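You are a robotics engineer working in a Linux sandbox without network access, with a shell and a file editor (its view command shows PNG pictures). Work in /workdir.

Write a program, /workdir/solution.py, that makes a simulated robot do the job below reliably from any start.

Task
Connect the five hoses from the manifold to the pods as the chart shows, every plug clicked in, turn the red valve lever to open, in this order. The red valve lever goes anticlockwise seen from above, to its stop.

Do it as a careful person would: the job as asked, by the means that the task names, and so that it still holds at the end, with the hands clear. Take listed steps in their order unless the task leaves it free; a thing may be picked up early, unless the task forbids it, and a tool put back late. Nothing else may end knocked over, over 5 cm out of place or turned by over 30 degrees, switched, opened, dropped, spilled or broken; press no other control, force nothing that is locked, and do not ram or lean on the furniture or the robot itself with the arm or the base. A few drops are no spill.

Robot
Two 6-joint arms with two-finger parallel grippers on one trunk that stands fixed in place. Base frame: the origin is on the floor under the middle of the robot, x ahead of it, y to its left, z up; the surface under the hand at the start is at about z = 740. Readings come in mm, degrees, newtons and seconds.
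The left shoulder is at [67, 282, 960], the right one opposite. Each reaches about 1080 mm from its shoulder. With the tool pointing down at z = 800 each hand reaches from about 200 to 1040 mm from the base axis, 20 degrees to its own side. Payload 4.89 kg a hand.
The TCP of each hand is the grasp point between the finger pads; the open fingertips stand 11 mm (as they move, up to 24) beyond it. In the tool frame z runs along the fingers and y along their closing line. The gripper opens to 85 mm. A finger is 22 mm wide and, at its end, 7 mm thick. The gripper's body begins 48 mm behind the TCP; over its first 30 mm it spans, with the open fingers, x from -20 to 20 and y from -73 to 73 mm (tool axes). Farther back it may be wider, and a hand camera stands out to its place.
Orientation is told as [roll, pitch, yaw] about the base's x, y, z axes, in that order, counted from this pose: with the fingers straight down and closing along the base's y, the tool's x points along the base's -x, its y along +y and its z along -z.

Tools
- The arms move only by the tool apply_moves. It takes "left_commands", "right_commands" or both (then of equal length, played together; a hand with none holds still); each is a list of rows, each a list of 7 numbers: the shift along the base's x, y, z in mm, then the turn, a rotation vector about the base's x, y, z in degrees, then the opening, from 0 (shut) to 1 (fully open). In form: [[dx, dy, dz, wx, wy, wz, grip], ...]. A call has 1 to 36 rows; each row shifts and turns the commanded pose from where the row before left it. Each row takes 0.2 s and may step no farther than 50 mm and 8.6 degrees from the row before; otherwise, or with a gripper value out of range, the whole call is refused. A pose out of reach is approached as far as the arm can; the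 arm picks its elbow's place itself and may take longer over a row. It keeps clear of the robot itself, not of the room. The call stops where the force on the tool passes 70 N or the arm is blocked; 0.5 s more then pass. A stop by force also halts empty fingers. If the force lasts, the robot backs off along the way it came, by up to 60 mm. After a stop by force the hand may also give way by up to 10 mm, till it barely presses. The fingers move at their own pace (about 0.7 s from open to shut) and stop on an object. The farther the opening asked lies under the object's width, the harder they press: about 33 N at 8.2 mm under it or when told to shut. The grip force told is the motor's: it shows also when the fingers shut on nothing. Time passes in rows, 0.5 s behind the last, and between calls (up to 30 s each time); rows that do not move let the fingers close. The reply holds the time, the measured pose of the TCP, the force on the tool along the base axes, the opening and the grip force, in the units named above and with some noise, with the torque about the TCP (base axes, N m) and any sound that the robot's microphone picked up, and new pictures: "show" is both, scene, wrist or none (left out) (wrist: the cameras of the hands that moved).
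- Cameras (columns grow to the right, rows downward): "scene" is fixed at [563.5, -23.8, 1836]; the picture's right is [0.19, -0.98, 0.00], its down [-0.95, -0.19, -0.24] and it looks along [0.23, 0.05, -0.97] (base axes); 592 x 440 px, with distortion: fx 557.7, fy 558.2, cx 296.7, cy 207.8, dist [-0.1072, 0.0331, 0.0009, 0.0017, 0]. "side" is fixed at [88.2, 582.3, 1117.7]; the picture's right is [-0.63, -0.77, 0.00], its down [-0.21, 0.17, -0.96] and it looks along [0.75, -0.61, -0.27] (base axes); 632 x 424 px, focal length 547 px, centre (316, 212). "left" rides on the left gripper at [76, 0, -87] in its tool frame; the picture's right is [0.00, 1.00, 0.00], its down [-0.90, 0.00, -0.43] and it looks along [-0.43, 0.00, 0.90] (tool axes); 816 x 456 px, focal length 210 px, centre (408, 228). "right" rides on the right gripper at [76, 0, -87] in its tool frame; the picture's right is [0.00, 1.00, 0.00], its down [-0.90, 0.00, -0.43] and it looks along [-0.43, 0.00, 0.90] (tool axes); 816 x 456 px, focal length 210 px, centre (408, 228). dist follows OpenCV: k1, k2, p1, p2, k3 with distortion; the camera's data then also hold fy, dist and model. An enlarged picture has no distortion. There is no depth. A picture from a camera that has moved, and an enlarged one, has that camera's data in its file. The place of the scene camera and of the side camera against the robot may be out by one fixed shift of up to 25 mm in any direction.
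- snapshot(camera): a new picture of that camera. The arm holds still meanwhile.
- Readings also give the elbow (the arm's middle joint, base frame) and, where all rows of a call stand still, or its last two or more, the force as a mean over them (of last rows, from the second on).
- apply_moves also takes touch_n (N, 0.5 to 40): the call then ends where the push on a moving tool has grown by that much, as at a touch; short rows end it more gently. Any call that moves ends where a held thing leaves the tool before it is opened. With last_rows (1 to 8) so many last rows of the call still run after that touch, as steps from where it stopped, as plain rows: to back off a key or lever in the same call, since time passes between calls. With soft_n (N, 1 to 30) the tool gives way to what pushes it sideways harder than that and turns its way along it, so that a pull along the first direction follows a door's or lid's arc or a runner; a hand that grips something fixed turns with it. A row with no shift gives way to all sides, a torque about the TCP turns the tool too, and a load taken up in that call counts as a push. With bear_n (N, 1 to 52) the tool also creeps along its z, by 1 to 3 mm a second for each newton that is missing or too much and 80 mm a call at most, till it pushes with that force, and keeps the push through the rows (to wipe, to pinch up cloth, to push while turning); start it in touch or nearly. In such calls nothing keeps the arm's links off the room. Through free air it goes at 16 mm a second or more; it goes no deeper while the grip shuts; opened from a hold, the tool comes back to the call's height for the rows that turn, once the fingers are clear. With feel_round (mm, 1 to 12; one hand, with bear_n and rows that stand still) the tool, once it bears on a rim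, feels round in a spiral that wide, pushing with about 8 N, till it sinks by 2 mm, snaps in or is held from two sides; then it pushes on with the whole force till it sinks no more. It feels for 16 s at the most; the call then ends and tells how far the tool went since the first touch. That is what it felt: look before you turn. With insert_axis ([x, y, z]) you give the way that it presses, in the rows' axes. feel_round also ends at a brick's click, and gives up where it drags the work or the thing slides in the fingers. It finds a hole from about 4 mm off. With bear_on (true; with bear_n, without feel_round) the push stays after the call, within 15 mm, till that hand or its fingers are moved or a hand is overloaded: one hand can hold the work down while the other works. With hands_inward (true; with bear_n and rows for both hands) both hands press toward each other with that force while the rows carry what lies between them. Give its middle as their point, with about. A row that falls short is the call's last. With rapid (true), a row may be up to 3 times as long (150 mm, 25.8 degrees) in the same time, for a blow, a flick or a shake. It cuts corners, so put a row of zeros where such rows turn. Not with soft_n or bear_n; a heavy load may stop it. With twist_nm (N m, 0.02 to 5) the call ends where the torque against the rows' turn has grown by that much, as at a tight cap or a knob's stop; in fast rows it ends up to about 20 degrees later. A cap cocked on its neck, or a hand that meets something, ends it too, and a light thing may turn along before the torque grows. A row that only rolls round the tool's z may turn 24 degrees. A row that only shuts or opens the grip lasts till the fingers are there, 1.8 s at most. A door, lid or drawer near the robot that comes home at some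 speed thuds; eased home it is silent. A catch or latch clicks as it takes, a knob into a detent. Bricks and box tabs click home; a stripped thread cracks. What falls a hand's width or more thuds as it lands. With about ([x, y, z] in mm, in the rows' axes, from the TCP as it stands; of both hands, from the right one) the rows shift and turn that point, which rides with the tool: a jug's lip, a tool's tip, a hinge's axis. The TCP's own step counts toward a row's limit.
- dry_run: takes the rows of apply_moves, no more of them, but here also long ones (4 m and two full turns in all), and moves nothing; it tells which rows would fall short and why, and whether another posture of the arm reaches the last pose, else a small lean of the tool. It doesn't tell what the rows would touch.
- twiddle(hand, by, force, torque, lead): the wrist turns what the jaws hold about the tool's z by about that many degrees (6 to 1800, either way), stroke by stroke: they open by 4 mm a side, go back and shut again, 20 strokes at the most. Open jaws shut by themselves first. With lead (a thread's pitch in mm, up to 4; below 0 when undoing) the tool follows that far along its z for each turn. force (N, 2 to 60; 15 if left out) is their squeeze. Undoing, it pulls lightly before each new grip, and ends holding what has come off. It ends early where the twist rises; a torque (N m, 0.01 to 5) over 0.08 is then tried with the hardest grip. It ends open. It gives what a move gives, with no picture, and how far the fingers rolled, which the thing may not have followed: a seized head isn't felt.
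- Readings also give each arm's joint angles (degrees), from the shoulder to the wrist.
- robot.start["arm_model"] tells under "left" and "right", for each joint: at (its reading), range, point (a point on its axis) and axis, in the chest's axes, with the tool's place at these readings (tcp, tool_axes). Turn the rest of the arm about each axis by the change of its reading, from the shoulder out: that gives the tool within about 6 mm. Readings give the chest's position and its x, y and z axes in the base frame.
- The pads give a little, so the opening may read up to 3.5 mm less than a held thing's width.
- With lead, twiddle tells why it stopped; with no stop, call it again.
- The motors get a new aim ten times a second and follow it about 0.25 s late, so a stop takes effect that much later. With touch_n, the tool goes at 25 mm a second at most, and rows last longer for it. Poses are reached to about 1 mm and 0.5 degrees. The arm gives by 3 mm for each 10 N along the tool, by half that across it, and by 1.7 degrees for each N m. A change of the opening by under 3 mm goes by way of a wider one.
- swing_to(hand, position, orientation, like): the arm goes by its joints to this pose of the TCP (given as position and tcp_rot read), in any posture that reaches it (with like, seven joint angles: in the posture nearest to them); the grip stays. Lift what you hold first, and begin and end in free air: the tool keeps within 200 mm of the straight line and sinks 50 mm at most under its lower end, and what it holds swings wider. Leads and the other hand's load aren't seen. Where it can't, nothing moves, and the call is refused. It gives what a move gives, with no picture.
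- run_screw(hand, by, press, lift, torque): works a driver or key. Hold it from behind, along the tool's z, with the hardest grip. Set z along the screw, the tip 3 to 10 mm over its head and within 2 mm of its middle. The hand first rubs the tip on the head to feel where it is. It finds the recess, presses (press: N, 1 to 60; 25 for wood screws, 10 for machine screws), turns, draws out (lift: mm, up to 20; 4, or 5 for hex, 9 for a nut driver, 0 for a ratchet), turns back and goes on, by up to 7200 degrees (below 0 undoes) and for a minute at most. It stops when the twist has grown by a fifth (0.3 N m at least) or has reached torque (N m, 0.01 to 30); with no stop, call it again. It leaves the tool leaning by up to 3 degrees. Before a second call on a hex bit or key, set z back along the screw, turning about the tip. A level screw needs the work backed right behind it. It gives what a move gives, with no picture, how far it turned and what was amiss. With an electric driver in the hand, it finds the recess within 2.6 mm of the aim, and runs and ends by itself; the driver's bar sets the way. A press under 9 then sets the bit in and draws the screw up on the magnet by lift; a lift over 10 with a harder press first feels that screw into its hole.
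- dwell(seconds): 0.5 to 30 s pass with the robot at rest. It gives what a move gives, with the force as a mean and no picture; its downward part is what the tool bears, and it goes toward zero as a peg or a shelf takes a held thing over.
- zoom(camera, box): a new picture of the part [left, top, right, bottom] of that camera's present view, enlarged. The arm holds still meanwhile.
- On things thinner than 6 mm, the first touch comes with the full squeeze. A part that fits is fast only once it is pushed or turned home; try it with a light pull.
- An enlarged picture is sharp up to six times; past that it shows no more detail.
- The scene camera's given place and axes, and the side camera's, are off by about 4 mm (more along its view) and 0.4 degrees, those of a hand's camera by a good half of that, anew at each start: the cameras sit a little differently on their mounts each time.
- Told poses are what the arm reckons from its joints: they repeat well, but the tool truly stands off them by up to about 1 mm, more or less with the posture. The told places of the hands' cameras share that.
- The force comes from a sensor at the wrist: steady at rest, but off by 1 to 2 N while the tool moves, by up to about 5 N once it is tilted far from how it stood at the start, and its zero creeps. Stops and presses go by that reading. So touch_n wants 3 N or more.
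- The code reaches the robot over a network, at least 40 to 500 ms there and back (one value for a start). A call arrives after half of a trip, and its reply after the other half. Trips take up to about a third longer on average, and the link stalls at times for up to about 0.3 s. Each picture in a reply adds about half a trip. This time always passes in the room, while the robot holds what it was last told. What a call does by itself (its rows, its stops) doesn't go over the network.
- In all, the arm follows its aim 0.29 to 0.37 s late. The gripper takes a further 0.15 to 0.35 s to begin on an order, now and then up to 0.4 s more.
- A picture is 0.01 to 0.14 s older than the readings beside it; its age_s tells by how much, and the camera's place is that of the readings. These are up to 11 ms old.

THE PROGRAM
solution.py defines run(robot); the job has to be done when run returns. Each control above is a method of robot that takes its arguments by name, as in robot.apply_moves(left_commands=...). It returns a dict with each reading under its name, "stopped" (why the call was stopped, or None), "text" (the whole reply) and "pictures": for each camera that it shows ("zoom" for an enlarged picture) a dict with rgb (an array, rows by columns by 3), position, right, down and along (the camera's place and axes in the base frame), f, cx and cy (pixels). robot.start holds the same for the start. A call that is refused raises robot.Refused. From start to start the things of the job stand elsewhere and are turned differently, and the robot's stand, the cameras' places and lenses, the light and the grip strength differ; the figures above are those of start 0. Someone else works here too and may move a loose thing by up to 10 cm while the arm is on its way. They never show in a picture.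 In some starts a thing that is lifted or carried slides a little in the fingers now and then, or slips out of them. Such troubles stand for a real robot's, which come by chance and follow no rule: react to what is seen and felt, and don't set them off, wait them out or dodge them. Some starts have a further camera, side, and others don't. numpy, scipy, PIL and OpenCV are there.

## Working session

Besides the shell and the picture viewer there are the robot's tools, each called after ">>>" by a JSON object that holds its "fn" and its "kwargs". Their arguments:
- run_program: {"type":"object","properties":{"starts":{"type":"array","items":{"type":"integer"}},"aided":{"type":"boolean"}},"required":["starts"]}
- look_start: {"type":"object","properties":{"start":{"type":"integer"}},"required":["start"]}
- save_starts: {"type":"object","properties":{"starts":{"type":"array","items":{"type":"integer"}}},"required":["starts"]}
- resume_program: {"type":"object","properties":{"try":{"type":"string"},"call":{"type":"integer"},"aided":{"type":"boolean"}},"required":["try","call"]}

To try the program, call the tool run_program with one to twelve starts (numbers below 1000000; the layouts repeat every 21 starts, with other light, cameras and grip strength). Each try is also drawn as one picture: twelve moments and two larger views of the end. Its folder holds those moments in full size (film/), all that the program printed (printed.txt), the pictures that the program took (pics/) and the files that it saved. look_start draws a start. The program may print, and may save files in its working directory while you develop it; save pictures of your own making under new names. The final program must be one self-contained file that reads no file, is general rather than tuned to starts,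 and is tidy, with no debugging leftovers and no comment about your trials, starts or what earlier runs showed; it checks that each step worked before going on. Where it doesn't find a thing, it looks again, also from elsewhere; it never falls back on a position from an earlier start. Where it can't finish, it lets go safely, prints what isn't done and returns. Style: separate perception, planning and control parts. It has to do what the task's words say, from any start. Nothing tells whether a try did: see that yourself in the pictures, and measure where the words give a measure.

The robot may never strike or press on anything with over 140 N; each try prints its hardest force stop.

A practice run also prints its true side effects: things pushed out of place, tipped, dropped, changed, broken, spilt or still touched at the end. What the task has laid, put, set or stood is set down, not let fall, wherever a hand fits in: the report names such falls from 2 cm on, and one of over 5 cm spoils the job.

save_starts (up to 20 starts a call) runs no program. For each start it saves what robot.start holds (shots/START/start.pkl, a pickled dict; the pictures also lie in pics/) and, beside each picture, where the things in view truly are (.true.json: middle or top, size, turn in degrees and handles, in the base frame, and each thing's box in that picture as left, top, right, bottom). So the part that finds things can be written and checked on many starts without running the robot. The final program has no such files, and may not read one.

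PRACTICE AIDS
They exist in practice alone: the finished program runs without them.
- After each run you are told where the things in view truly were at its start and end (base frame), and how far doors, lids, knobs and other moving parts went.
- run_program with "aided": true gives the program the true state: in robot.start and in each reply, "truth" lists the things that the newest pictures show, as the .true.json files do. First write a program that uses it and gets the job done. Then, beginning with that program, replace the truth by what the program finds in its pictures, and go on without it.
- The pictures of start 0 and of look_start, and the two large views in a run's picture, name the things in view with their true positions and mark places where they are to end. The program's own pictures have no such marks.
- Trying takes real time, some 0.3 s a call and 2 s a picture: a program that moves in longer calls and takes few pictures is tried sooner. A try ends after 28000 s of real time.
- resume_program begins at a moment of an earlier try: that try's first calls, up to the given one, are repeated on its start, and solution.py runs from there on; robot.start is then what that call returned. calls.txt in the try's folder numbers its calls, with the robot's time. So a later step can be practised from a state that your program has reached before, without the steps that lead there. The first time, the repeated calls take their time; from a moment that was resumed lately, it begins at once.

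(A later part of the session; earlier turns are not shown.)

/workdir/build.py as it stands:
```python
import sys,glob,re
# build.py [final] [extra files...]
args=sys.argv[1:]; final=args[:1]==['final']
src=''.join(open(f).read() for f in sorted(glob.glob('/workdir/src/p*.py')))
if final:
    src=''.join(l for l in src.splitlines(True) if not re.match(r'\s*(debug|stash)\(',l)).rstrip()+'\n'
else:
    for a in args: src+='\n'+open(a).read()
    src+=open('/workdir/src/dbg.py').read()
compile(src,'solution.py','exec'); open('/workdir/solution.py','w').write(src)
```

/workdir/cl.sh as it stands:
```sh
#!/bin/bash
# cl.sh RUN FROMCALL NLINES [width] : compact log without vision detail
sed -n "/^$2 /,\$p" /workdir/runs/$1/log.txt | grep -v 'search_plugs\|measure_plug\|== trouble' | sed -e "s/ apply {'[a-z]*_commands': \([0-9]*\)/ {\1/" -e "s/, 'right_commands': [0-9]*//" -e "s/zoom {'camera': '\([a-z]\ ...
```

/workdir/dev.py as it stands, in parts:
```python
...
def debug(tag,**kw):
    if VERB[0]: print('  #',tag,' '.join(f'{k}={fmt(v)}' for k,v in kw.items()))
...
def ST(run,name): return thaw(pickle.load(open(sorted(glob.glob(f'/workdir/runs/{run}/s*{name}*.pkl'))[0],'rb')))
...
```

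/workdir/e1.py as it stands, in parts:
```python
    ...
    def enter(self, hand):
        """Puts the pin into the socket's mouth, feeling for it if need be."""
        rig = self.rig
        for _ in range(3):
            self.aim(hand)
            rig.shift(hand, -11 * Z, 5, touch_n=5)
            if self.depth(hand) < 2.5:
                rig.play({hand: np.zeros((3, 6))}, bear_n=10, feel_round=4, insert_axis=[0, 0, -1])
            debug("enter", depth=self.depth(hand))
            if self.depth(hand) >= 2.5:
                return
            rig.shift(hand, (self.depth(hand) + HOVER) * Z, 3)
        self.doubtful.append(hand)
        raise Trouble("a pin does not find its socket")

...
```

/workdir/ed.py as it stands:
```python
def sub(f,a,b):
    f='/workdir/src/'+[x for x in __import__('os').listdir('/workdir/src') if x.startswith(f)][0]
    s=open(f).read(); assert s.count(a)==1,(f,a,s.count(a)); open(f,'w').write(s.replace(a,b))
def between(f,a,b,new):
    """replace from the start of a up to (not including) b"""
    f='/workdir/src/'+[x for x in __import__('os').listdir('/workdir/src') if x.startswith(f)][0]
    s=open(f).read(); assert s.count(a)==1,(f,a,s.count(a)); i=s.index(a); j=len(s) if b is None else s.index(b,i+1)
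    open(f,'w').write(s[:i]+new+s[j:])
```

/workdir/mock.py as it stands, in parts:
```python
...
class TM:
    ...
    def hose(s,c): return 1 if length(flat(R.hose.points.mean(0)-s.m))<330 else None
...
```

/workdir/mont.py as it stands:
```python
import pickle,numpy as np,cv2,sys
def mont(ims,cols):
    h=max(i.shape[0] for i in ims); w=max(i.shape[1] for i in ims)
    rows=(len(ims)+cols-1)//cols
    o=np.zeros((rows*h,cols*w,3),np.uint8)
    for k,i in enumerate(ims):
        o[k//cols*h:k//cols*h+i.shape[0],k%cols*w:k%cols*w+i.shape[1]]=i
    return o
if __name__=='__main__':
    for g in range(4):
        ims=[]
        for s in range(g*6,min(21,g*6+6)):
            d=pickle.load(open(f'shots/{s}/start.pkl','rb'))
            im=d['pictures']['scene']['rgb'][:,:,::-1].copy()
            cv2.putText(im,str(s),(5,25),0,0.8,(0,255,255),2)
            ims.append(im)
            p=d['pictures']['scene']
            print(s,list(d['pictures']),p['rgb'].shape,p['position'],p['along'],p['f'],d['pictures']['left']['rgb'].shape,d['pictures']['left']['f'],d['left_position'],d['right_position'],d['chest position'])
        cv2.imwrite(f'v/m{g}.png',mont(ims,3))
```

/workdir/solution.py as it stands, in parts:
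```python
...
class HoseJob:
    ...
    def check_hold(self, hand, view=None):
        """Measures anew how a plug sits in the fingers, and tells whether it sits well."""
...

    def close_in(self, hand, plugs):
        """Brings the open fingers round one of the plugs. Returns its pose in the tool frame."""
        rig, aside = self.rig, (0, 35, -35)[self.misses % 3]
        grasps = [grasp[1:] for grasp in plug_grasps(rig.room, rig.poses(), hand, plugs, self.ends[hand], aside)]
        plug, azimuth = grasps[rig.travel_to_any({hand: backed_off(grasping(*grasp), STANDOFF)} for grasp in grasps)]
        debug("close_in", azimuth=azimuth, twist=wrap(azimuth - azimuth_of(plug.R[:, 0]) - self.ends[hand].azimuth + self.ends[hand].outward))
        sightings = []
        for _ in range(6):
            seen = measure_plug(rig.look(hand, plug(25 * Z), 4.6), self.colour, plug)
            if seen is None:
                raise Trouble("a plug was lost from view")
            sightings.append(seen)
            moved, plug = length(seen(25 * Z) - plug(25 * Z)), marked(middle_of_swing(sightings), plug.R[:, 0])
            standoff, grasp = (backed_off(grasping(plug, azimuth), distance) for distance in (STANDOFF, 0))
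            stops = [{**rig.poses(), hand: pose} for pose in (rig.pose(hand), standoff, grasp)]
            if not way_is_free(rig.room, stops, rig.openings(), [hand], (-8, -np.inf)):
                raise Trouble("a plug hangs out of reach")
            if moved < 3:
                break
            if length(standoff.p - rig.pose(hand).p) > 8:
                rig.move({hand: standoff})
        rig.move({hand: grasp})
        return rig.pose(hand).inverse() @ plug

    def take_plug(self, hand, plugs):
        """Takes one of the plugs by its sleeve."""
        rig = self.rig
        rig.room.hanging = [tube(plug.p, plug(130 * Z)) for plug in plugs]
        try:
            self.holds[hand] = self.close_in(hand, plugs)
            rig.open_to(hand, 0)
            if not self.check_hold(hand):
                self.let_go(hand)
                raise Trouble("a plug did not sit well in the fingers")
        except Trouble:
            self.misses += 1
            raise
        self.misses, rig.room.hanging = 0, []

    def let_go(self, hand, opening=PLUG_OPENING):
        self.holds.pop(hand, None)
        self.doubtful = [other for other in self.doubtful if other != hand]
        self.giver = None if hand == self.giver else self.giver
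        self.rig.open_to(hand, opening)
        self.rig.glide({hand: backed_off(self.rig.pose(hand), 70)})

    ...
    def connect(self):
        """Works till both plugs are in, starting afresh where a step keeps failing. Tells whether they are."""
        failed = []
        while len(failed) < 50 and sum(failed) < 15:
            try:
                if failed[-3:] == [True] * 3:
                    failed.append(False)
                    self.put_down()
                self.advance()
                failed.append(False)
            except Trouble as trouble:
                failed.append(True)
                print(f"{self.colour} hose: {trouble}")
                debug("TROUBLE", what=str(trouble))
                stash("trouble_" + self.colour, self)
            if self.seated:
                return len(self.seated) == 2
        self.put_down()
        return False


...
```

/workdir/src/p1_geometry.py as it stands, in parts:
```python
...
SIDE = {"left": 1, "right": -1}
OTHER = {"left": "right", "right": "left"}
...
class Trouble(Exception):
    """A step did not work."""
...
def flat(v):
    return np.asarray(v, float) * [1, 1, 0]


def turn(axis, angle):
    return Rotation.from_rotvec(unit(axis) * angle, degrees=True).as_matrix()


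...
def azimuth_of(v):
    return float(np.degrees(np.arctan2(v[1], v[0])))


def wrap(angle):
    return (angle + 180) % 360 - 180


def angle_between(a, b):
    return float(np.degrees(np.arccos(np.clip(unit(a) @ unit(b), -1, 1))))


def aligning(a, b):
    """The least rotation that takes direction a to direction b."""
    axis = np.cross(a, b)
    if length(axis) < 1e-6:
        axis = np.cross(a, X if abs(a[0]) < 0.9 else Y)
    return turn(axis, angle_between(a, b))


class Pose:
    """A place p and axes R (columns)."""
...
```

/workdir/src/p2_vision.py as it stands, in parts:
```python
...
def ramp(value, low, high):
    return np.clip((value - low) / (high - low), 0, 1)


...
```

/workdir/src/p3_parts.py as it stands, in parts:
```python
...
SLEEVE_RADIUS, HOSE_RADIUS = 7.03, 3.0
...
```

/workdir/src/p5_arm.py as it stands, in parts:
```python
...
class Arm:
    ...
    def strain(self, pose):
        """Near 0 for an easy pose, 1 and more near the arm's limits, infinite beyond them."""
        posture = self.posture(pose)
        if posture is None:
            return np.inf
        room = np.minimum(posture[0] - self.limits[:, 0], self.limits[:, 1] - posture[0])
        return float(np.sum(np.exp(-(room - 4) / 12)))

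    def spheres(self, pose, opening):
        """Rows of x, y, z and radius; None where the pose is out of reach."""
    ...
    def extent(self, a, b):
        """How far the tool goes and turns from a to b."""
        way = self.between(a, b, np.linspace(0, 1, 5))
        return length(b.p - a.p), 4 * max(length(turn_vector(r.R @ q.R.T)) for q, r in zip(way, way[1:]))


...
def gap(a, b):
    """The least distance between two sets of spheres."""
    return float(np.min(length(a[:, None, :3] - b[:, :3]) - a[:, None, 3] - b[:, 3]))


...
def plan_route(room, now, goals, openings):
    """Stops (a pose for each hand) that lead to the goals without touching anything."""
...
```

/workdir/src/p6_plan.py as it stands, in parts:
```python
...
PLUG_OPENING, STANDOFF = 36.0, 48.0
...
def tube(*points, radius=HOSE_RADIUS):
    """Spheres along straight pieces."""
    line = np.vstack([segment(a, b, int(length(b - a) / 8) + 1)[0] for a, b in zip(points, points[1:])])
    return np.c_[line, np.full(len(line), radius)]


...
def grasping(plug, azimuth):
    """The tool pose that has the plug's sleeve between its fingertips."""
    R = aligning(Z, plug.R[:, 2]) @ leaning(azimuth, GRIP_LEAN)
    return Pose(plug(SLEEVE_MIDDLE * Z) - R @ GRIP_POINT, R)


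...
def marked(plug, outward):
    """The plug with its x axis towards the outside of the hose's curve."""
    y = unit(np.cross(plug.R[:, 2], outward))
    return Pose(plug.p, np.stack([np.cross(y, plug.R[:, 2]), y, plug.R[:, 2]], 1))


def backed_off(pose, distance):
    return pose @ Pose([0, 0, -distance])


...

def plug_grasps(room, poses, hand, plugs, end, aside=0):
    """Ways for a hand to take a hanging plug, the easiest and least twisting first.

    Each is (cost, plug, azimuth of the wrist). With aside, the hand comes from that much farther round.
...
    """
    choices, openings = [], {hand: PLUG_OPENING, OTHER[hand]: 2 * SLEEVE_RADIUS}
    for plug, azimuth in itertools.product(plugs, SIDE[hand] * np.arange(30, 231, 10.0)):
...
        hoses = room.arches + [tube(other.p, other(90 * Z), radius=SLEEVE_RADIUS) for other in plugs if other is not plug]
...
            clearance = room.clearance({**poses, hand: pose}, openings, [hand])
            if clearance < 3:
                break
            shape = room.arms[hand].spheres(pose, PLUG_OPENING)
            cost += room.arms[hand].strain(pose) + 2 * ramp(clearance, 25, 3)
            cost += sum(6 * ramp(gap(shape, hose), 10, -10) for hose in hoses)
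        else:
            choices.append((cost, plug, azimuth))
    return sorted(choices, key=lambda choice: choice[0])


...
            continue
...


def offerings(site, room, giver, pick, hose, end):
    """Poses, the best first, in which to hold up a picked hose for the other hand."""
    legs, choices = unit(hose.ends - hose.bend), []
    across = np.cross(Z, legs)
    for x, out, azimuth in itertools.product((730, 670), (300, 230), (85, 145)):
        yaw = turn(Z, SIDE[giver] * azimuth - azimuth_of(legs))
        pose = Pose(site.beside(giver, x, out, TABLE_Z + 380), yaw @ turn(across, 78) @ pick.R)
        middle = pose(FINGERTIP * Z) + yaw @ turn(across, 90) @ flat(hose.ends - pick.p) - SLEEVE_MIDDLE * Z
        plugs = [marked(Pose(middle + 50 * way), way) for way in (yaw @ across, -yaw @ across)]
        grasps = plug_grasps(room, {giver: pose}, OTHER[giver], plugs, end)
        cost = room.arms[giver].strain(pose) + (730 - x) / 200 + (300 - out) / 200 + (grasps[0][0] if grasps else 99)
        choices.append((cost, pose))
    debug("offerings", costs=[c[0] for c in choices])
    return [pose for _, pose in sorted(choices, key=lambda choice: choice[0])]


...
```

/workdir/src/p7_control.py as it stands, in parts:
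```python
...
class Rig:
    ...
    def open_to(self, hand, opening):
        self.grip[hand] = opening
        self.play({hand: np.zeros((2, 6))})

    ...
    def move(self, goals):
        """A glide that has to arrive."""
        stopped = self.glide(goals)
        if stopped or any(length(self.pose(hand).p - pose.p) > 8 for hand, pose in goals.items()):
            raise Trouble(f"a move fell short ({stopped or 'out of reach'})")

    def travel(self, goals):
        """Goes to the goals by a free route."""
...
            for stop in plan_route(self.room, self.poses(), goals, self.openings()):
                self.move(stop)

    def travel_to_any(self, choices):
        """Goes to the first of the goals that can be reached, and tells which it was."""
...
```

View /workdir/v/s.png

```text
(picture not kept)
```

```bash
cd /workdir && grep -c 'def swivel' src/p6_plan.py; python3 - <<'EOF'
from ed import *
between('p6','def plug_grasps(','def offerings(','''def plug_grasps(room, poses, hand, plugs, end, aside=0):
    """Ways for a hand to take a hanging plug, the easiest and least twisting first.

    Each is (cost, plug, azimuth of the wrist). With aside, the hand comes from that much farther round.
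    Of two plugs, one that points outwards is the worse: held upright, its hose would fall over backwards.
    """
    choices, openings = [], {hand: PLUG_OPENING, OTHER[hand]: 2 * SLEEVE_RADIUS}
    for plug, azimuth in itertools.product(plugs, SIDE[hand] * np.arange(30, 231, 10.0)):
        grasp, twist = grasping(plug, azimuth), wrap(azimuth - azimuth_of(plug.R[:, 0]) - end.azimuth + end.outward)
        cost = ((abs(twist) - aside) / 45) ** 2 + 6 * ramp(angle_between(grasp.R[:, 2], -Z), 24, 8)
        cost += 8 * ramp(plug.R[2, 0], 0.35, 0.6) * (len(plugs) > 1)
        hoses = room.arches + [tube(other.p, other(90 * Z), radius=SLEEVE_RADIUS) for other in plugs if other is not plug]
        for pose in (grasp, backed_off(grasp, STANDOFF)):
            clearance = room.clearance({**poses, hand: pose}, openings, [hand])
            if clearance < 3:
                break
            shape = room.arms[hand].spheres(pose, PLUG_OPENING)
            cost += room.arms[hand].strain(pose) + 2 * ramp(clearance, 25, 3)
            cost += sum(6 * ramp(gap(shape, hose), 10, -10) for hose in hoses)
        else:
            choices.append((cost, plug, azimuth))
    return sorted(choices, key=lambda choice: choice[0])


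def swivels(room, pose, taker, plugs, end, aside):
    """Motions about the vertical, the best first, that turn a hanging hose so that a plug is easy to take."""
    holder, pivot, choices = OTHER[taker], np.mean([plug.p for plug in plugs], 0), []
    for yaw in (0, -30, 30, -60, 60, -90, 90):
        motion = Pose(pivot, turn(Z, yaw)) @ Pose(-pivot)
        poses = {holder: motion @ pose}
        if yaw and room.clearance(poses, {holder: PLUG_OPENING}) < 20:
            continue
        for cost, *_ in plug_grasps(room, poses, taker, [motion @ plug for plug in plugs], end, aside)[:1]:
            choices.append((cost + (0.7 + abs(yaw) / 100 + room.arms[holder].strain(poses[holder])) * bool(yaw), motion))
    debug("swivels", costs={round(azimuth_of(m.R[:, 0])): c for c, m in choices})
    return [motion for _, motion in sorted(choices, key=lambda choice: choice[0])]


''')
sub('p8','''    def close_in(self, hand, plugs):''','''    def swivel(self, taker, plugs, aside):
        """Turns the hanging hose where that makes a plug easier to take. Returns the plugs as they then hang."""
        rig, holder = self.rig, OTHER[taker]
        pose, rig.room.hanging = rig.pose(holder), []
        motions = swivels(rig.room, pose, taker, plugs, self.ends[taker], aside)
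        motion = motions[rig.travel_to_any({holder: motion @ pose} for motion in motions)]
        plugs = [motion @ plug for plug in plugs]
        rig.room.hanging = [tube(plug.p, plug(70 * Z), plug(70 * Z) + 60 * Z) for plug in plugs]
        return plugs

    def close_in(self, hand, plugs, aside):''')
sub('p8','''        rig, aside = self.rig, (0, 35, -35)[self.misses % 3]
''','''        rig = self.rig
''')
between('p8','    def take_plug(','    def let_go(','''    def take_plug(self, hand, plugs):
        """Takes one of the plugs by its sleeve; after a miss, from farther round, past a bulge of the hose."""
        rig, aside = self.rig, (0, 55, 90)[self.misses % 3]
        plugs = self.swivel(hand, plugs, aside)
        self.misses += 1
        self.holds[hand] = self.close_in(hand, plugs, aside)
        rig.open_to(hand, 0)
        if not self.check_hold(hand):
            self.let_go(hand)
            raise Trouble("a plug did not sit well in the fingers")
        self.misses, self.twist_limit, rig.room.hanging = 0, max(self.twist_limit, aside + 20), []

''')
sub('p7','''        for stop in plan_route(self.room, self.poses(), goals, self.openings()):
            self.move(stop)
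''','''        if any(max(self.room.arms[hand].extent(self.pose(hand), goal)) > 1 for hand, goal in goals.items()):
            for stop in plan_route(self.room, self.poses(), goals, self.openings()):
                self.move(stop)
''')
sub('p8','len(failed) < 50 and sum(failed) < 15','len(failed) < 70 and sum(failed) < 24')
EOF
python3 - <<'EOF'
from dev import *
import time
def PL(*a):
    pl=[Pose(p,aligning(Z,np.array(ax))) for p,ax in a]; return [marked(p,flat(p.p-(pl[0].p+pl[1].p)/2)) for p in pl]
for st,hand,pl,aside in (('245_picked','left',PL(([740,-181,940],[.6,.3,.74]),([680,-199,992],[.72,.36,.6])),0),
  ('323_trouble','left',PL(([715,-117,958],[.36,-.64,.68]),([782,-224,936],[.38,-.51,.77])),0),
  ('357_picked','left',PL(([783,-198,943],[-.59,-.05,.8]),([692,-193,971],[-.6,.33,.73])),0),
  ('407_picked','right',PL(([795,370,961],[-.13,-.63,.77]),([759,280,970],[-.39,-.61,.69])),0),
  ('462_trouble','left',PL(([703,-142,947],[.55,-.35,.76]),([765,-196,960],[.4,-.57,.72])),0),
  *[('269_trouble','right',PL(([792,-188,989],[0,0,1.]),([731,-237,855],[.16,.16,.97]))[1:],a) for a in (0,55,90)]):
    job,=ST('029_start35',st); rig=job.rig; t=time.time(); e=job.ends[hand]; rig.room.hanging=[]
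    ms=swivels(rig.room,rig.pose(OTHER[hand]),hand,pl,e,aside)
    for m in ms[:2]:
        goal={OTHER[hand]:m@rig.pose(OTHER[hand])}
        c,p,a=plug_grasps(rig.room,goal,hand,[m@p for p in pl],e,aside)[0]
        try: n=len(plan_route(rig.room,rig.poses(),goal,rig.openings()))
        except NoWay as x: n=x
        print(st,round(azimuth_of(m.R[:,0])),'az',a,'out %.2f'%p.R[2,0],'twist %.0f'%wrap(a-azimuth_of(p.R[:,0])-e.azimuth+e.outward),n,'%.1fs'%(time.time()-t))
EOF
```

```text
0
  # swivels costs={0:1.14, 30:2.29, 60:2.12}
245_picked 0 az 110.0 out -0.65 twist 30 1 0.6s
245_picked 60 az 140.0 out -0.65 twist 0 1 0.7s
  # swivels costs={}
  # swivels costs={0:0.85, -30:1.85, -60:1.40, -90:1.70}
357_picked 0 az 230.0 out -0.57 twist -34 1 0.7s
357_picked -60 az 200.0 out -0.57 twist -4 1 0.8s
  # swivels costs={0:0.12, 30:1.82, -60:2.16, 60:4.16}
407_picked 0 az -120.0 out -0.70 twist 0 1 0.5s
407_picked 30 az -120.0 out -0.70 twist -30 1 0.5s
  # swivels costs={30:16.71, 60:15.89}
462_trouble 60 az 160.0 out 0.64 twist -104 1 0.3s
462_trouble 30 az 130.0 out 0.64 twist -104 1 0.3s
  # swivels costs={0:0.03, 30:1.06, 60:1.38, 90:4.22}
269_trouble 0 az -160.0 out 0.23 twist 1 1 0.3s
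269_trouble 30 az -130.0 out 0.23 twist 1 1 0.3s
  # swivels costs={0:0.05, 30:1.09, 60:1.49, 90:4.58}
269_trouble 0 az -110.0 out 0.23 twist 51 1 0.3s
269_trouble 30 az -80.0 out 0.23 twist 51 1 0.3s
  # swivels costs={0:0.10, 30:1.28, 60:1.99, 90:6.37}
269_trouble 0 az -70.0 out 0.23 twist 91 1 0.3s
269_trouble 30 az -50.0 out 0.23 twist 81 1 0.4s
```

```bash
cd /workdir && python3 mock.py 3 14 | cut -c1-200; python3 an.py 029 2>&1 | grep -v 'start35.*TROUBLE' | cut -c1-200 | head -50; for s in 26 35 36; do grep -B1 'TROUBLE what=a plug has shifted' runs/029_start$s/log.txt | grep measure_held; done; python3 build.py
```

```text
3 0.0 t542 red b76 a72   
14 100.0 t562 red b113 a72   
029_start23 enter>=4.1 held>=[0.6, 0.6] tw [6, 17, 9, 23, 15] 93:pick b25 z0 o24 | 215:pick b40 z0 o24
029_start24 enter>=4.1 held>=[0.62, 0.63] tw [2, 11, 19, 1, 31] 212:pick b58 z0 o24
029_start26 enter>=3.3 held>=[0.2, 0.59] tw [9, 20, 20, 20, 26, 34, 40] 33:pick b0 z6 o24 | 132:!a plug has shifted in the fingers | 214:feel
029_start32 enter>=2.5 held>=[0.59, 0.59] tw [17, 31, 46, 41, 7, 17] 155:pick b53 z0 o24
029_start35 enter>=4.5 held>=[0.58, 0.61] tw [33, 31, 24, 26, 32, 3] 93:pick b26 z0 o24 | 197:!a plug has shifted in the fingers | 236:pick b37 z0 o24 | 269:!a plug did not sit well in the fingers | 2
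029_start36 enter>=3.1 held>=[0.62, 0.62] tw [30, 40, 33, 25, 26, 24, 29, 25, 2, 13] 33:pick b38 z0 o24 | 71:!row 12 (right hand): the held thing left the tool | 87:!row 1 (right hand): the held thing
```

```bash
cd /workdir && for s in 26 35 36; do awk '/measure_held/{a=b;b=$0} /^[0-9]+ zoom/{z=$1} /TROUBLE what=a plug has shifted/{print z; print a; print b}' runs/029_start$s/log.txt; done; grep -h 'left the tool' runs/029_start36/log.txt | grep -v TROUBLE | sed -e 's/, /,/g' | cut -c1-220;  ./cl.sh 029_start36 85 5 200
```

```text
129
  # measure_held support=0.19 hold=[23.1  1.9 46.7]^[-0.7  -0.06 -0.71]
  # measure_held support=0.20 hold=[31.8 -1.8 40.6]^[-0.69  0.02 -0.72]
193
  # measure_held support=0.29 hold=[18.5  0.1 45.2]^[-0.56  0.02 -0.83]
  # measure_held support=0.58 hold=[ 6.5 -2.6 56.2]^[-0.3   0.1  -0.95]
163
  # measure_held support=0.25 hold=[18.8  1.4 48.5]^[-0.71 -0.03 -0.71]
  # measure_held support=0.62 hold=[15.3  1.3 54.6]^[-0.33 -0.03 -0.94]
70 t150.3 apply {'left_commands': 13,'right_commands': 13} L [818.9,-11.5,1022.9] [0.1,-35.0,-73.8] F[-0.4,-1.3,-1.6] w14.5/31.9 | R [612.5,-69.3,1025.2] [1.0,-35.0,1.3] F[-1.3,-1.7,-0.4] w0.0/23.1 stopped in row 12 (rig
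86 t176.1 apply {'left_commands': 7,'right_commands': 7} L [821.7,6.8,1024.5] [-0.4,-36.3,-74.5] F[-0.8,-1.0,-2.3] w13.9/31.4 | R [609.1,-49.1,1025.5] [-1.0,-35.9,0.4] F[-1.4,-1.8,0.0] w0.0/26.2 stopped in row 1 (right h
363 t694.0 apply {'left_commands': 18,'right_commands': 18} L [692.9,81.6,1021.7] [-2.5,-38.2,-9.8] F[-0.3,0.9,-2.8] w14.5/32.1 | R [820.1,-6.9,1027.4] [0.5,-36.6,79.2] F[0.3,-0.5,1.8] w0.0/25.3 stopped in row 11 (right 
85 t175.3 {12} L [822.0,6.8,1024.0] [-0.5,-36.2,-74.5] w13.9 | R [609.3,-48.9,1025.0] [-1.1,-35.8,0.4] w0.0 
86 t176.1 {7} L [821.7,6.8,1024.5] [-0.4,-36.3,-74.5] w13.9 | R [609.1,-49.1,1025.5] [-1.0,-35.9,0.4] w0.0 stopped in row 1 (right hand): the held thing left the tool; the commanded pose is now the me
87 t178.3 {7} L [821.9,7.0,1153.8] [-0.5,-36.2,-74.5] w13.9 | R [609.2,-49.2,1154.6] [-1.0,-35.8,0.4] w0.0 
  # TROUBLE what=a move fell short (stopped in row 1 (right hand): the held thing left the tool; the commanded pose is now the measured one)
88 t180.1 {2} R [609.2,-49.2,1154.6] [-1.0,-35.8,0.4] w36.0 
```

>>> {"fn": "run_program", "kwargs": {"starts": [56,77,33,34,37,38,41]}}

```text
start 56: the program ran to its end; ended at 2964 s after 1596 calls; force stops 0; side effects: none; picture: runs/030_start56/film.png
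truly, at the start (base frame, mm): red hose middle [892.0, -145.0, 744.0]; red hose plug middle [786.0, -140.0, 747.0], turned -50.0 degrees; red hose plug middle [814.0, -174.0, 747.0], turned -50.0 degrees; yellow hose middle [877.0, 456.0, 744.0]; yellow hose plug middle [770.0, 447.0, 747.0], turned -73.0 degrees; yellow hose plug middle [783.0, 405.0, 747.0], turned -73.0 degrees; green hose middle [743.0, -191.0, 744.0]; green hose plug middle [637.0, -171.0, 747.0], turned -63.0 degrees; green hose plug middle [658.0, -210.0, 747.0], turned -62.0 degrees; blue hose middle [762.0, 358.0, 744.0]; blue hose plug middle [656.0, 371.0, 747.0], turned -86.0 degrees; blue hose plug middle [659.0, 327.0, 747.0], turned -86.0 degrees; white hose middle [780.0, 529.0, 744.0]; white hose plug middle [675.0, 546.0, 747.0], turned -87.0 degrees; white hose plug middle [677.0, 502.0, 747.0], turned -87.0 degrees; red valve lever middle [856.0, -70.0, 785.0], turned to 0.0 degrees (shut 0.0, open 90.0)
truly, at the end (base frame, mm): red hose middle [814.0, 205.0, 874.0]; red hose plug middle [900.0, 204.0, 795.0], turned 163.0 degrees; red hose plug middle [790.0, 164.0, 793.0], turned 113.0 degrees; yellow hose middle [819.0, 199.0, 887.0]; yellow hose plug middle [900.0, 153.0, 795.0], turned 166.0 degrees; yellow hose plug middle [728.0, 228.0, 793.0], turned 155.0 degrees; green hose middle [678.0, -186.0, 744.0]; green hose plug middle [716.0, -160.0, 752.0], turned -134.0 degrees; green hose plug middle [781.0, -173.0, 750.0], turned -107.0 degrees; blue hose middle [810.0, 12.0, 887.0]; blue hose plug middle [900.0, 48.0, 795.0], turned 175.0 degrees; blue hose plug middle [728.0, -28.0, 793.0], turned -178.0 degrees; white hose middle [844.0, 16.0, 896.0]; white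 hose plug middle [900.0, -4.0, 795.0], turned 169.0 degrees; white hose plug middle [790.0, 36.0, 793.0], turned 165.0 degrees; red valve lever middle [856.0, -70.0, 785.0], turned to 0.0 degrees (shut 0.0, open 90.0)
truly, parts that move: red valve lever turns from 0 (shut) to 90 (open) degrees: 0 at the start, 0 to 0 on the way, 0 at the end
green hose: a plug was lost from view
green hose: a plug does not click in
green hose: no hanging plug can be seen
green hose: no hanging plug can be seen
green hose: no hanging plug can be seen
green hose: no hanging plug can be seen
green hose: no hanging plug can be seen
green hose: no hanging plug can be seen
green hose: a plug hangs out of reach
green hose: no hanging plug can be seen
green hose: no hanging plug can be seen
green hose: no hanging plug can be seen
green hose: a plug hangs out of reach
green hose: no hanging plug can be seen
green hose: no hanging plug can be seen
green hose: no hanging plug can be seen
green hose: a plug was lost from view
green hose: a plug hangs out of reach
green hose: none of the poses can be reached
yellow hose: no hanging plug can be seen
yellow hose: no hanging plug can be seen
yellow hose: no hanging plug can be seen
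blue hose: a plug does not click in
blue hose: a plug does not click in
blue hose: a plug does not click in
blue hose: a plug does not click in
blue hose: a plug does not click in
blue hose: a plug does not click in
blue hose: a plug does not click in
blue hose: a plug does not click in
blue hose: a plug does not click in
blue hose: a plug does not click in
blue hose: a plug does not click in
blue hose: a plug does not click in
blue hose: a plug does not click in
blue hose: a plug does not click in
blue hose: a plug does not click in
blue hose: a plug does not click in
blue hose: a plug does not click in
red hose: a plug did not sit well in the fingers
red hose: a plug was lost from view
red hose: a plug was lost from view
red hose: none of the poses can be reached
red hose: none of the poses can be reached
red hose: none of the poses can be reached
red hose: a plug hangs out of reach
Stopped: the valve stays shut while a hose is missing.
Not done: green hose, valve.
real 3423 s cpu 264 s

start 77: the program ran to its end; ended at 2640 s after 1382 calls; force stops 0; side effects: none; picture: runs/030_start77/film.png
truly, at the start (base frame, mm): red hose middle [892.0, -146.0, 744.0]; red hose plug middle [786.0, -141.0, 747.0], turned -51.0 degrees; red hose plug middle [814.0, -174.0, 747.0], turned -50.0 degrees; yellow hose middle [877.0, 456.0, 744.0]; yellow hose plug middle [770.0, 447.0, 747.0], turned -74.0 degrees; yellow hose plug middle [783.0, 405.0, 747.0], turned -74.0 degrees; green hose middle [743.0, -191.0, 744.0]; green hose plug middle [637.0, -171.0, 747.0], turned -63.0 degrees; green hose plug middle [658.0, -210.0, 747.0], turned -62.0 degrees; blue hose middle [762.0, 357.0, 744.0]; blue hose plug middle [656.0, 371.0, 747.0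], turned -86.0 degrees; blue hose plug middle [660.0, 327.0, 747.0], turned -86.0 degrees; white hose middle [781.0, 529.0, 744.0]; white hose plug middle [675.0, 546.0, 747.0], turned -87.0 degrees; white hose plug middle [677.0, 502.0, 747.0], turned -87.0 degrees; red valve lever middle [856.0, -70.0, 785.0], turned to 0.0 degrees (shut 0.0, open 90.0)
truly, at the end (base frame, mm): red hose middle [816.0, 196.0, 877.0]; red hose plug middle [900.0, 203.0, 795.0], turned -150.0 degrees; red hose plug middle [790.0, 164.0, 793.0], turned 118.0 degrees; yellow hose middle [815.0, 193.0, 887.0]; yellow hose plug middle [900.0, 152.0, 795.0], turned 161.0 degrees; yellow hose plug middle [728.0, 228.0, 793.0], turned 159.0 degrees; green hose middle [824.0, -131.0, 747.0]; green hose plug middle [784.0, -142.0, 747.0], turned 55.0 degrees; green hose plug middle [796.0, -249.0, 748.0], turned -18.0 degrees; blue hose middle [813.0, 9.0, 889.0]; blue hose plug middle [900.0, 48.0, 795.0], turned 178.0 degrees; blue hose plug middle [728.0, -28.0, 793.0], turned -178.0 degrees; white hose middle [842.0, 17.0, 896.0]; white hose plug middle [900.0, -4.0, 795.0], turned 166.0 degrees; white hose plug middle [790.0, 36.0, 793.0], turned 163.0 degrees; red valve lever middle [856.0, -70.0, 785.0], turned to -0.0 degrees (shut 0.0, open 90.0)
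truly, parts that move: red valve lever turns from 0 (shut) to 90 (open) degrees: 0 at the start, 0 to 0 on the way, -0 at the end
green hose: a plug was lost from view
green hose: a plug was lost from view
green hose: a plug does not click in
green hose: no hanging plug can be seen
green hose: no hanging plug can be seen
green hose: no hanging plug can be seen
green hose: no hanging plug can be seen
green hose: no hanging plug can be seen
green hose: no hanging plug can be seen
green hose: no hanging plug can be seen
green hose: no hanging plug can be seen
green hose: no hanging plug can be seen
green hose: no hanging plug can be seen
green hose: no hanging plug can be seen
green hose: no hanging plug can be seen
green hose: the hose cannot be found
green hose: the hose cannot be found
green hose: the hose cannot be found
green hose: the hose cannot be found
green hose: the hose cannot be found
green hose: the hose cannot be found
green hose: no hanging plug can be seen
green hose: no hanging plug can be seen
green hose: no hanging plug can be seen
yellow hose: a plug does not click in
yellow hose: a plug does not click in
yellow hose: a plug does not click in
yellow hose: a plug does not click in
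yellow hose: a plug does not click in
yellow hose: a plug does not click in
yellow hose: a plug does not click in
yellow hose: a plug does not click in
yellow hose: a plug does not click in
yellow hose: a plug does not click in
yellow hose: a plug does not click in
yellow hose: a plug does not click in
red hose: a plug was lost from view
red hose: a plug was lost from view
red hose: a plug was lost from view
red hose: a plug was lost from view
red hose: a plug was lost from view
white hose: a plug does not click in
white hose: a plug does not click in
Stopped: the valve stays shut while a hose is missing.
Not done: green hose, valve.
real 2943 s cpu 203 s

start 33: the program ran to its end; ended at 703 s after 338 calls; force stops 0; side effects: none; picture: runs/030_start33/film.png
truly, at the start (base frame, mm): red hose middle [745.0, -281.0, 744.0]; red hose plug middle [639.0, -282.0, 747.0], turned -78.0 degrees; red hose plug middle [648.0, -325.0, 747.0], turned -78.0 degrees; yellow hose middle [796.0, 341.0, 747.0]; yellow hose plug middle [693.0, 351.0, 749.0], turned 80.0 degrees; yellow hose plug middle [701.0, 303.0, 748.0], turned 116.0 degrees; green hose middle [833.0, -423.0, 744.0]; green hose plug middle [757.0, -348.0, 747.0], turned -122.0 degrees; green hose plug middle [733.0, -385.0, 747.0], turned -122.0 degrees; blue hose middle [764.0, 265.0, 744.0]; blue hose plug middle [658.0, 245.0, 747.0], turned -67.0 degrees; blue hose plug middle [677.0, 204.0, 747.0], turned -69.0 degrees; white hose middle [868.0, 427.0, 744.0]; white hose plug middle [770.0, 470.0, 747.0], turned -102.0 degrees; white hose plug middle [761.0, 427.0, 747.0], turned -102.0 degrees; red valve lever middle [856.0, -170.0, 785.0], turned to 0.0 degrees (shut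 0.0, open 90.0)
truly, at the end (base frame, mm): red hose middle [844.0, 84.0, 896.0]; red hose plug middle [790.0, 64.0, 793.0], turned 25.0 degrees; red hose plug middle [900.0, 104.0, 795.0], turned 6.0 degrees; yellow hose middle [816.0, 95.0, 889.0]; yellow hose plug middle [728.0, 128.0, 793.0], turned -14.0 degrees; yellow hose plug middle [900.0, 52.0, 795.0], turned -9.0 degrees; green hose middle [814.0, 1.0, 891.0]; green hose plug middle [729.0, 0.0, 793.0], turned 10.0 degrees; green hose plug middle [900.0, 0.0, 795.0], turned 6.0 degrees; blue hose middle [814.0, -93.0, 889.0]; blue hose plug middle [900.0, -52.0, 795.0], turned -172.0 degrees; blue hose plug middle [728.0, -128.0, 793.0], turned -165.0 degrees; white hose middle [844.0, -84.0, 896.0]; white hose plug middle [900.0, -103.0, 795.0], turned 173.0 degrees; white hose plug middle [790.0, -64.0, 793.0], turned 151.0 degrees; red valve lever middle [900.0, -214.0, 785.0], turned to 90.0 degrees (shut 0.0, open 90.0)
truly, parts that move: red valve lever turns from 0 (shut) to 90 (open) degrees: 0 at the start, 0 to 90 on the way, 90 at the end
All five hoses are connected and the valve is open.
real 726 s cpu 49 s

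start 34: the program ran to its end; ended at 692 s after 352 calls; force stops 0; side effects: none; picture: runs/030_start34/film.png
truly, at the start (base frame, mm): red hose middle [816.0, -272.0, 744.0]; red hose plug middle [724.0, -218.0, 747.0], turned -109.0 degrees; red hose plug middle [710.0, -260.0, 747.0], turned -109.0 degrees; yellow hose middle [735.0, 307.0, 744.0]; yellow hose plug middle [633.0, 334.0, 747.0], turned -95.0 degrees; yellow hose plug middle [629.0, 290.0, 747.0], turned -95.0 degrees; green hose middle [727.0, -323.0, 744.0]; green hose plug middle [621.0, -312.0, 747.0], turned -84.0 degrees; green hose plug middle [625.0, -356.0, 747.0], turned -84.0 degrees; blue hose middle [888.0, 230.0, 744.0]; blue hose plug middle [790.0, 273.0, 747.0], turned -102.0 degrees; blue hose plug middle [781.0, 230.0, 747.0], turned -102.0 degrees; white hose middle [879.0, 431.0, 744.0]; white hose plug middle [777.0, 463.0, 747.0], turned -95.0 degrees; white hose plug middle [773.0, 419.0, 747.0], turned -95.0 degrees; red valve lever middle [856.0, -170.0, 785.0], turned to 0.0 degrees (shut 0.0, open 90.0)
truly, at the end (base frame, mm): red hose middle [846.0, 80.0, 896.0]; red hose plug middle [900.0, 104.0, 795.0], turned -122.0 degrees; red hose plug middle [790.0, 64.0, 793.0], turned -166.0 degrees; yellow hose middle [817.0, 89.0, 889.0]; yellow hose plug middle [900.0, 52.0, 795.0], turned 170.0 degrees; yellow hose plug middle [729.0, 128.0, 793.0], turned 154.0 degrees; green hose middle [814.0, 3.0, 891.0]; green hose plug middle [728.0, 0.0, 793.0], turned 2.0 degrees; green hose plug middle [900.0, 0.0, 795.0], turned 1.0 degrees; blue hose middle [815.0, -90.0, 889.0]; blue hose plug middle [728.0, -128.0, 793.0], turned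 31.0 degrees; blue hose plug middle [900.0, -52.0, 795.0], turned -6.0 degrees; white hose middle [844.0, -86.0, 896.0]; white hose plug middle [900.0, -104.0, 795.0], turned 163.0 degrees; white hose plug middle [790.0, -64.0, 793.0], turned 153.0 degrees; red valve lever middle [900.0, -214.0, 785.0], turned to 90.0 degrees (shut 0.0, open 90.0)
truly, parts that move: red valve lever turns from 0 (shut) to 90 (open) degrees: 0 at the start, 0 to 90 on the way, 90 at the end
All five hoses are connected and the valve is open.
real 721 s cpu 52 s

start 37: the program ran to its end; ended at 718 s after 360 calls; force stops 0; side effects: none; picture: runs/030_start37/film.png
truly, at the start (base frame, mm): red hose middle [765.0, -284.0, 744.0]; red hose plug middle [668.0, -329.0, 747.0], turned -53.0 degrees; red hose plug middle [695.0, -364.0, 747.0], turned -53.0 degrees; yellow hose middle [848.0, 290.0, 744.0]; yellow hose plug middle [741.0, 294.0, 747.0], turned -80.0 degrees; yellow hose plug middle [748.0, 250.0, 747.0], turned -80.0 degrees; green hose middle [835.0, -482.0, 744.0]; green hose plug middle [729.0, -497.0, 747.0], turned -70.0 degrees; green hose plug middle [744.0, -538.0, 747.0], turned -70.0 degrees; blue hose middle [732.0, 160.0, 744.0]; blue hose plug middle [642.0, 216.0, 747.0], turned -112.0 degrees; blue hose plug middle [626.0, 175.0, 747.0], turned -112.0 degrees; white hose middle [724.0, 374.0, 744.0]; white hose plug middle [626.0, 330.0, 747.0], turned -54.0 degrees; white hose plug middle [653.0, 294.0, 747.0], turned -54.0 degrees; red valve lever middle [856.0, -220.0, 785.0], turned to 0.0 degrees (shut 0.0, open 90.0)
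truly, at the end (base frame, mm): red hose middle [845.0, 33.0, 896.0]; red hose plug middle [900.0, 53.0, 795.0], turned -98.0 degrees; red hose plug middle [790.0, 14.0, 793.0], turned -166.0 degrees; yellow hose middle [815.0, 38.0, 889.0]; yellow hose plug middle [900.0, 2.0, 795.0], turned 180.0 degrees; yellow hose plug middle [729.0, 78.0, 793.0], turned 163.0 degrees; green hose middle [813.0, -48.0, 892.0]; green hose plug middle [728.0, -50.0, 793.0], turned 3.0 degrees; green hose plug middle [900.0, -51.0, 796.0], turned 0.0 degrees; blue hose middle [817.0, -147.0, 889.0]; blue hose plug middle [900.0, -102.0, 795.0], turned 169.0 degrees; blue hose plug middle [729.0, -178.0, 793.0], turned -161.0 degrees; white hose middle [846.0, -130.0, 896.0]; white hose plug middle [790.0, -115.0, 793.0], turned -20.0 degrees; white hose plug middle [900.0, -154.0, 795.0], turned -48.0 degrees; red valve lever middle [900.0, -264.0, 785.0], turned to 90.0 degrees (shut 0.0, open 90.0)
truly, parts that move: red valve lever turns from 0 (shut) to 90 (open) degrees: 0 at the start, 0 to 90 on the way, 90 at the end
red hose: a plug hangs out of reach
red hose: a plug hangs out of reach
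All five hoses are connected and the valve is open.
real 729 s cpu 53 s

start 38: the program ran to its end; ended at 729 s after 334 calls; force stops 0; side effects: none; picture: runs/030_start38/film.png
truly, at the start (base frame, mm): red hose middle [842.0, -285.0, 748.0]; red hose plug middle [757.0, -230.0, 750.0], turned 49.0 degrees; red hose plug middle [745.0, -252.0, 748.0], turned 79.0 degrees; yellow hose middle [830.0, 280.0, 744.0]; yellow hose plug middle [743.0, 341.0, 747.0], turned -114.0 degrees; yellow hose plug middle [724.0, 302.0, 747.0], turned -112.0 degrees; green hose middle [757.0, -359.0, 744.0]; green hose plug middle [653.0, -380.0, 747.0], turned -67.0 degrees; green hose plug middle [669.0, -421.0, 747.0], turned -66.0 degrees; blue hose middle [757.0, 224.0, 744.0]; blue hose plug middle [653.0, 256.0, 747.0], turned -95.0 degrees; blue hose plug middle [651.0, 212.0, 747.0], turned -96.0 degrees; white hose middle [849.0, 486.0, 744.0]; white hose plug middle [752.0, 440.0, 747.0], turned -52.0 degrees; white hose plug middle [779.0, 405.0, 747.0], turned -52.0 degrees; red valve lever middle [856.0, -170.0, 785.0], turned to 0.0 degrees (shut 0.0, open 90.0)
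truly, at the end (base frame, mm): red hose middle [841.0, 86.0, 897.0]; red hose plug middle [790.0, 64.0, 793.0], turned 12.0 degrees; red hose plug middle [900.0, 103.0, 796.0], turned 62.0 degrees; yellow hose middle [848.0, 53.0, 874.0]; yellow hose plug middle [900.0, 51.0, 795.0], turned 170.0 degrees; yellow hose plug middle [865.0, 62.0, 761.0], turned 170.0 degrees; green hose middle [814.0, 2.0, 891.0]; green hose plug middle [728.0, 0.0, 793.0], turned 4.0 degrees; green hose plug middle [900.0, -1.0, 796.0], turned -9.0 degrees; blue hose middle [816.0, -95.0, 889.0]; blue hose plug middle [900.0, -52.0, 795.0], turned -167.0 degrees; blue hose plug middle [729.0, -128.0, 793.0], turned -159.0 degrees; white hose middle [846.0, -80.0, 896.0]; white hose plug middle [790.0, -64.0, 793.0], turned -21.0 degrees; white hose plug middle [900.0, -104.0, 795.0], turned -58.0 degrees; red valve lever middle [856.0, -170.0, 785.0], turned to -0.0 degrees (shut 0.0, open 90.0)
truly, parts that move: red valve lever turns from 0 (shut) to 90 (open) degrees: 0 at the start, 0 to 0 on the way, -0 at the end
yellow hose: a plug does not click in
Stopped: the valve stays shut while a hose is missing.
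Not done: yellow hose, valve.
real 750 s cpu 49 s

start 41: the program ran to its end; ended at 731 s after 345 calls; force stops 0; side effects: none; picture: runs/030_start41/film.png
truly, at the start (base frame, mm): red hose middle [824.0, -263.0, 744.0]; red hose plug middle [715.0, -260.0, 747.0], turned -75.0 degrees; red hose plug middle [726.0, -302.0, 747.0], turned -75.0 degrees; yellow hose middle [863.0, 332.0, 745.0]; yellow hose plug middle [757.0, 345.0, 748.0], turned -84.0 degrees; yellow hose plug middle [760.0, 295.0, 747.0], turned -83.0 degrees; green hose middle [883.0, -436.0, 744.0]; green hose plug middle [776.0, -430.0, 747.0], turned -81.0 degrees; green hose plug middle [783.0, -473.0, 747.0], turned -81.0 degrees; blue hose middle [744.0, 251.0, 744.0]; blue hose plug middle [637.0, 250.0, 747.0], turned -77.0 degrees; blue hose plug middle [647.0, 207.0, 747.0], turned -77.0 degrees; white hose middle [754.0, 343.0, 744.0]; white hose plug middle [660.0, 394.0, 747.0], turned -107.0 degrees; white hose plug middle [647.0, 352.0, 747.0], turned -107.0 degrees; red valve lever middle [856.0, -170.0, 785.0], turned to 0.0 degrees (shut 0.0, open 90.0)
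truly, at the end (base frame, mm): red hose middle [849.0, 86.0, 896.0]; red hose plug middle [791.0, 64.0, 793.0], turned 29.0 degrees; red hose plug middle [900.0, 103.0, 795.0], turned 6.0 degrees; yellow hose middle [814.0, 87.0, 889.0]; yellow hose plug middle [900.0, 52.0, 795.0], turned 175.0 degrees; yellow hose plug middle [729.0, 128.0, 793.0], turned 165.0 degrees; green hose middle [815.0, 2.0, 892.0]; green hose plug middle [729.0, 0.0, 793.0], turned 4.0 degrees; green hose plug middle [900.0, -1.0, 795.0], turned 2.0 degrees; blue hose middle [816.0, -95.0, 889.0]; blue hose plug middle [900.0, -52.0, 795.0], turned -175.0 degrees; blue hose plug middle [729.0, -128.0, 793.0], turned -157.0 degrees; white hose middle [844.0, -85.0, 896.0]; white hose plug middle [900.0, -104.0, 795.0], turned 173.0 degrees; white hose plug middle [790.0, -64.0, 793.0], turned 151.0 degrees; red valve lever middle [900.0, -214.0, 785.0], turned to 90.0 degrees (shut 0.0, open 90.0)
truly, parts that move: red valve lever turns from 0 (shut) to 90 (open) degrees: 0 at the start, 0 to 90 on the way, 90 at the end
All five hoses are connected and the valve is open.
real 729 s cpu 48 s
```

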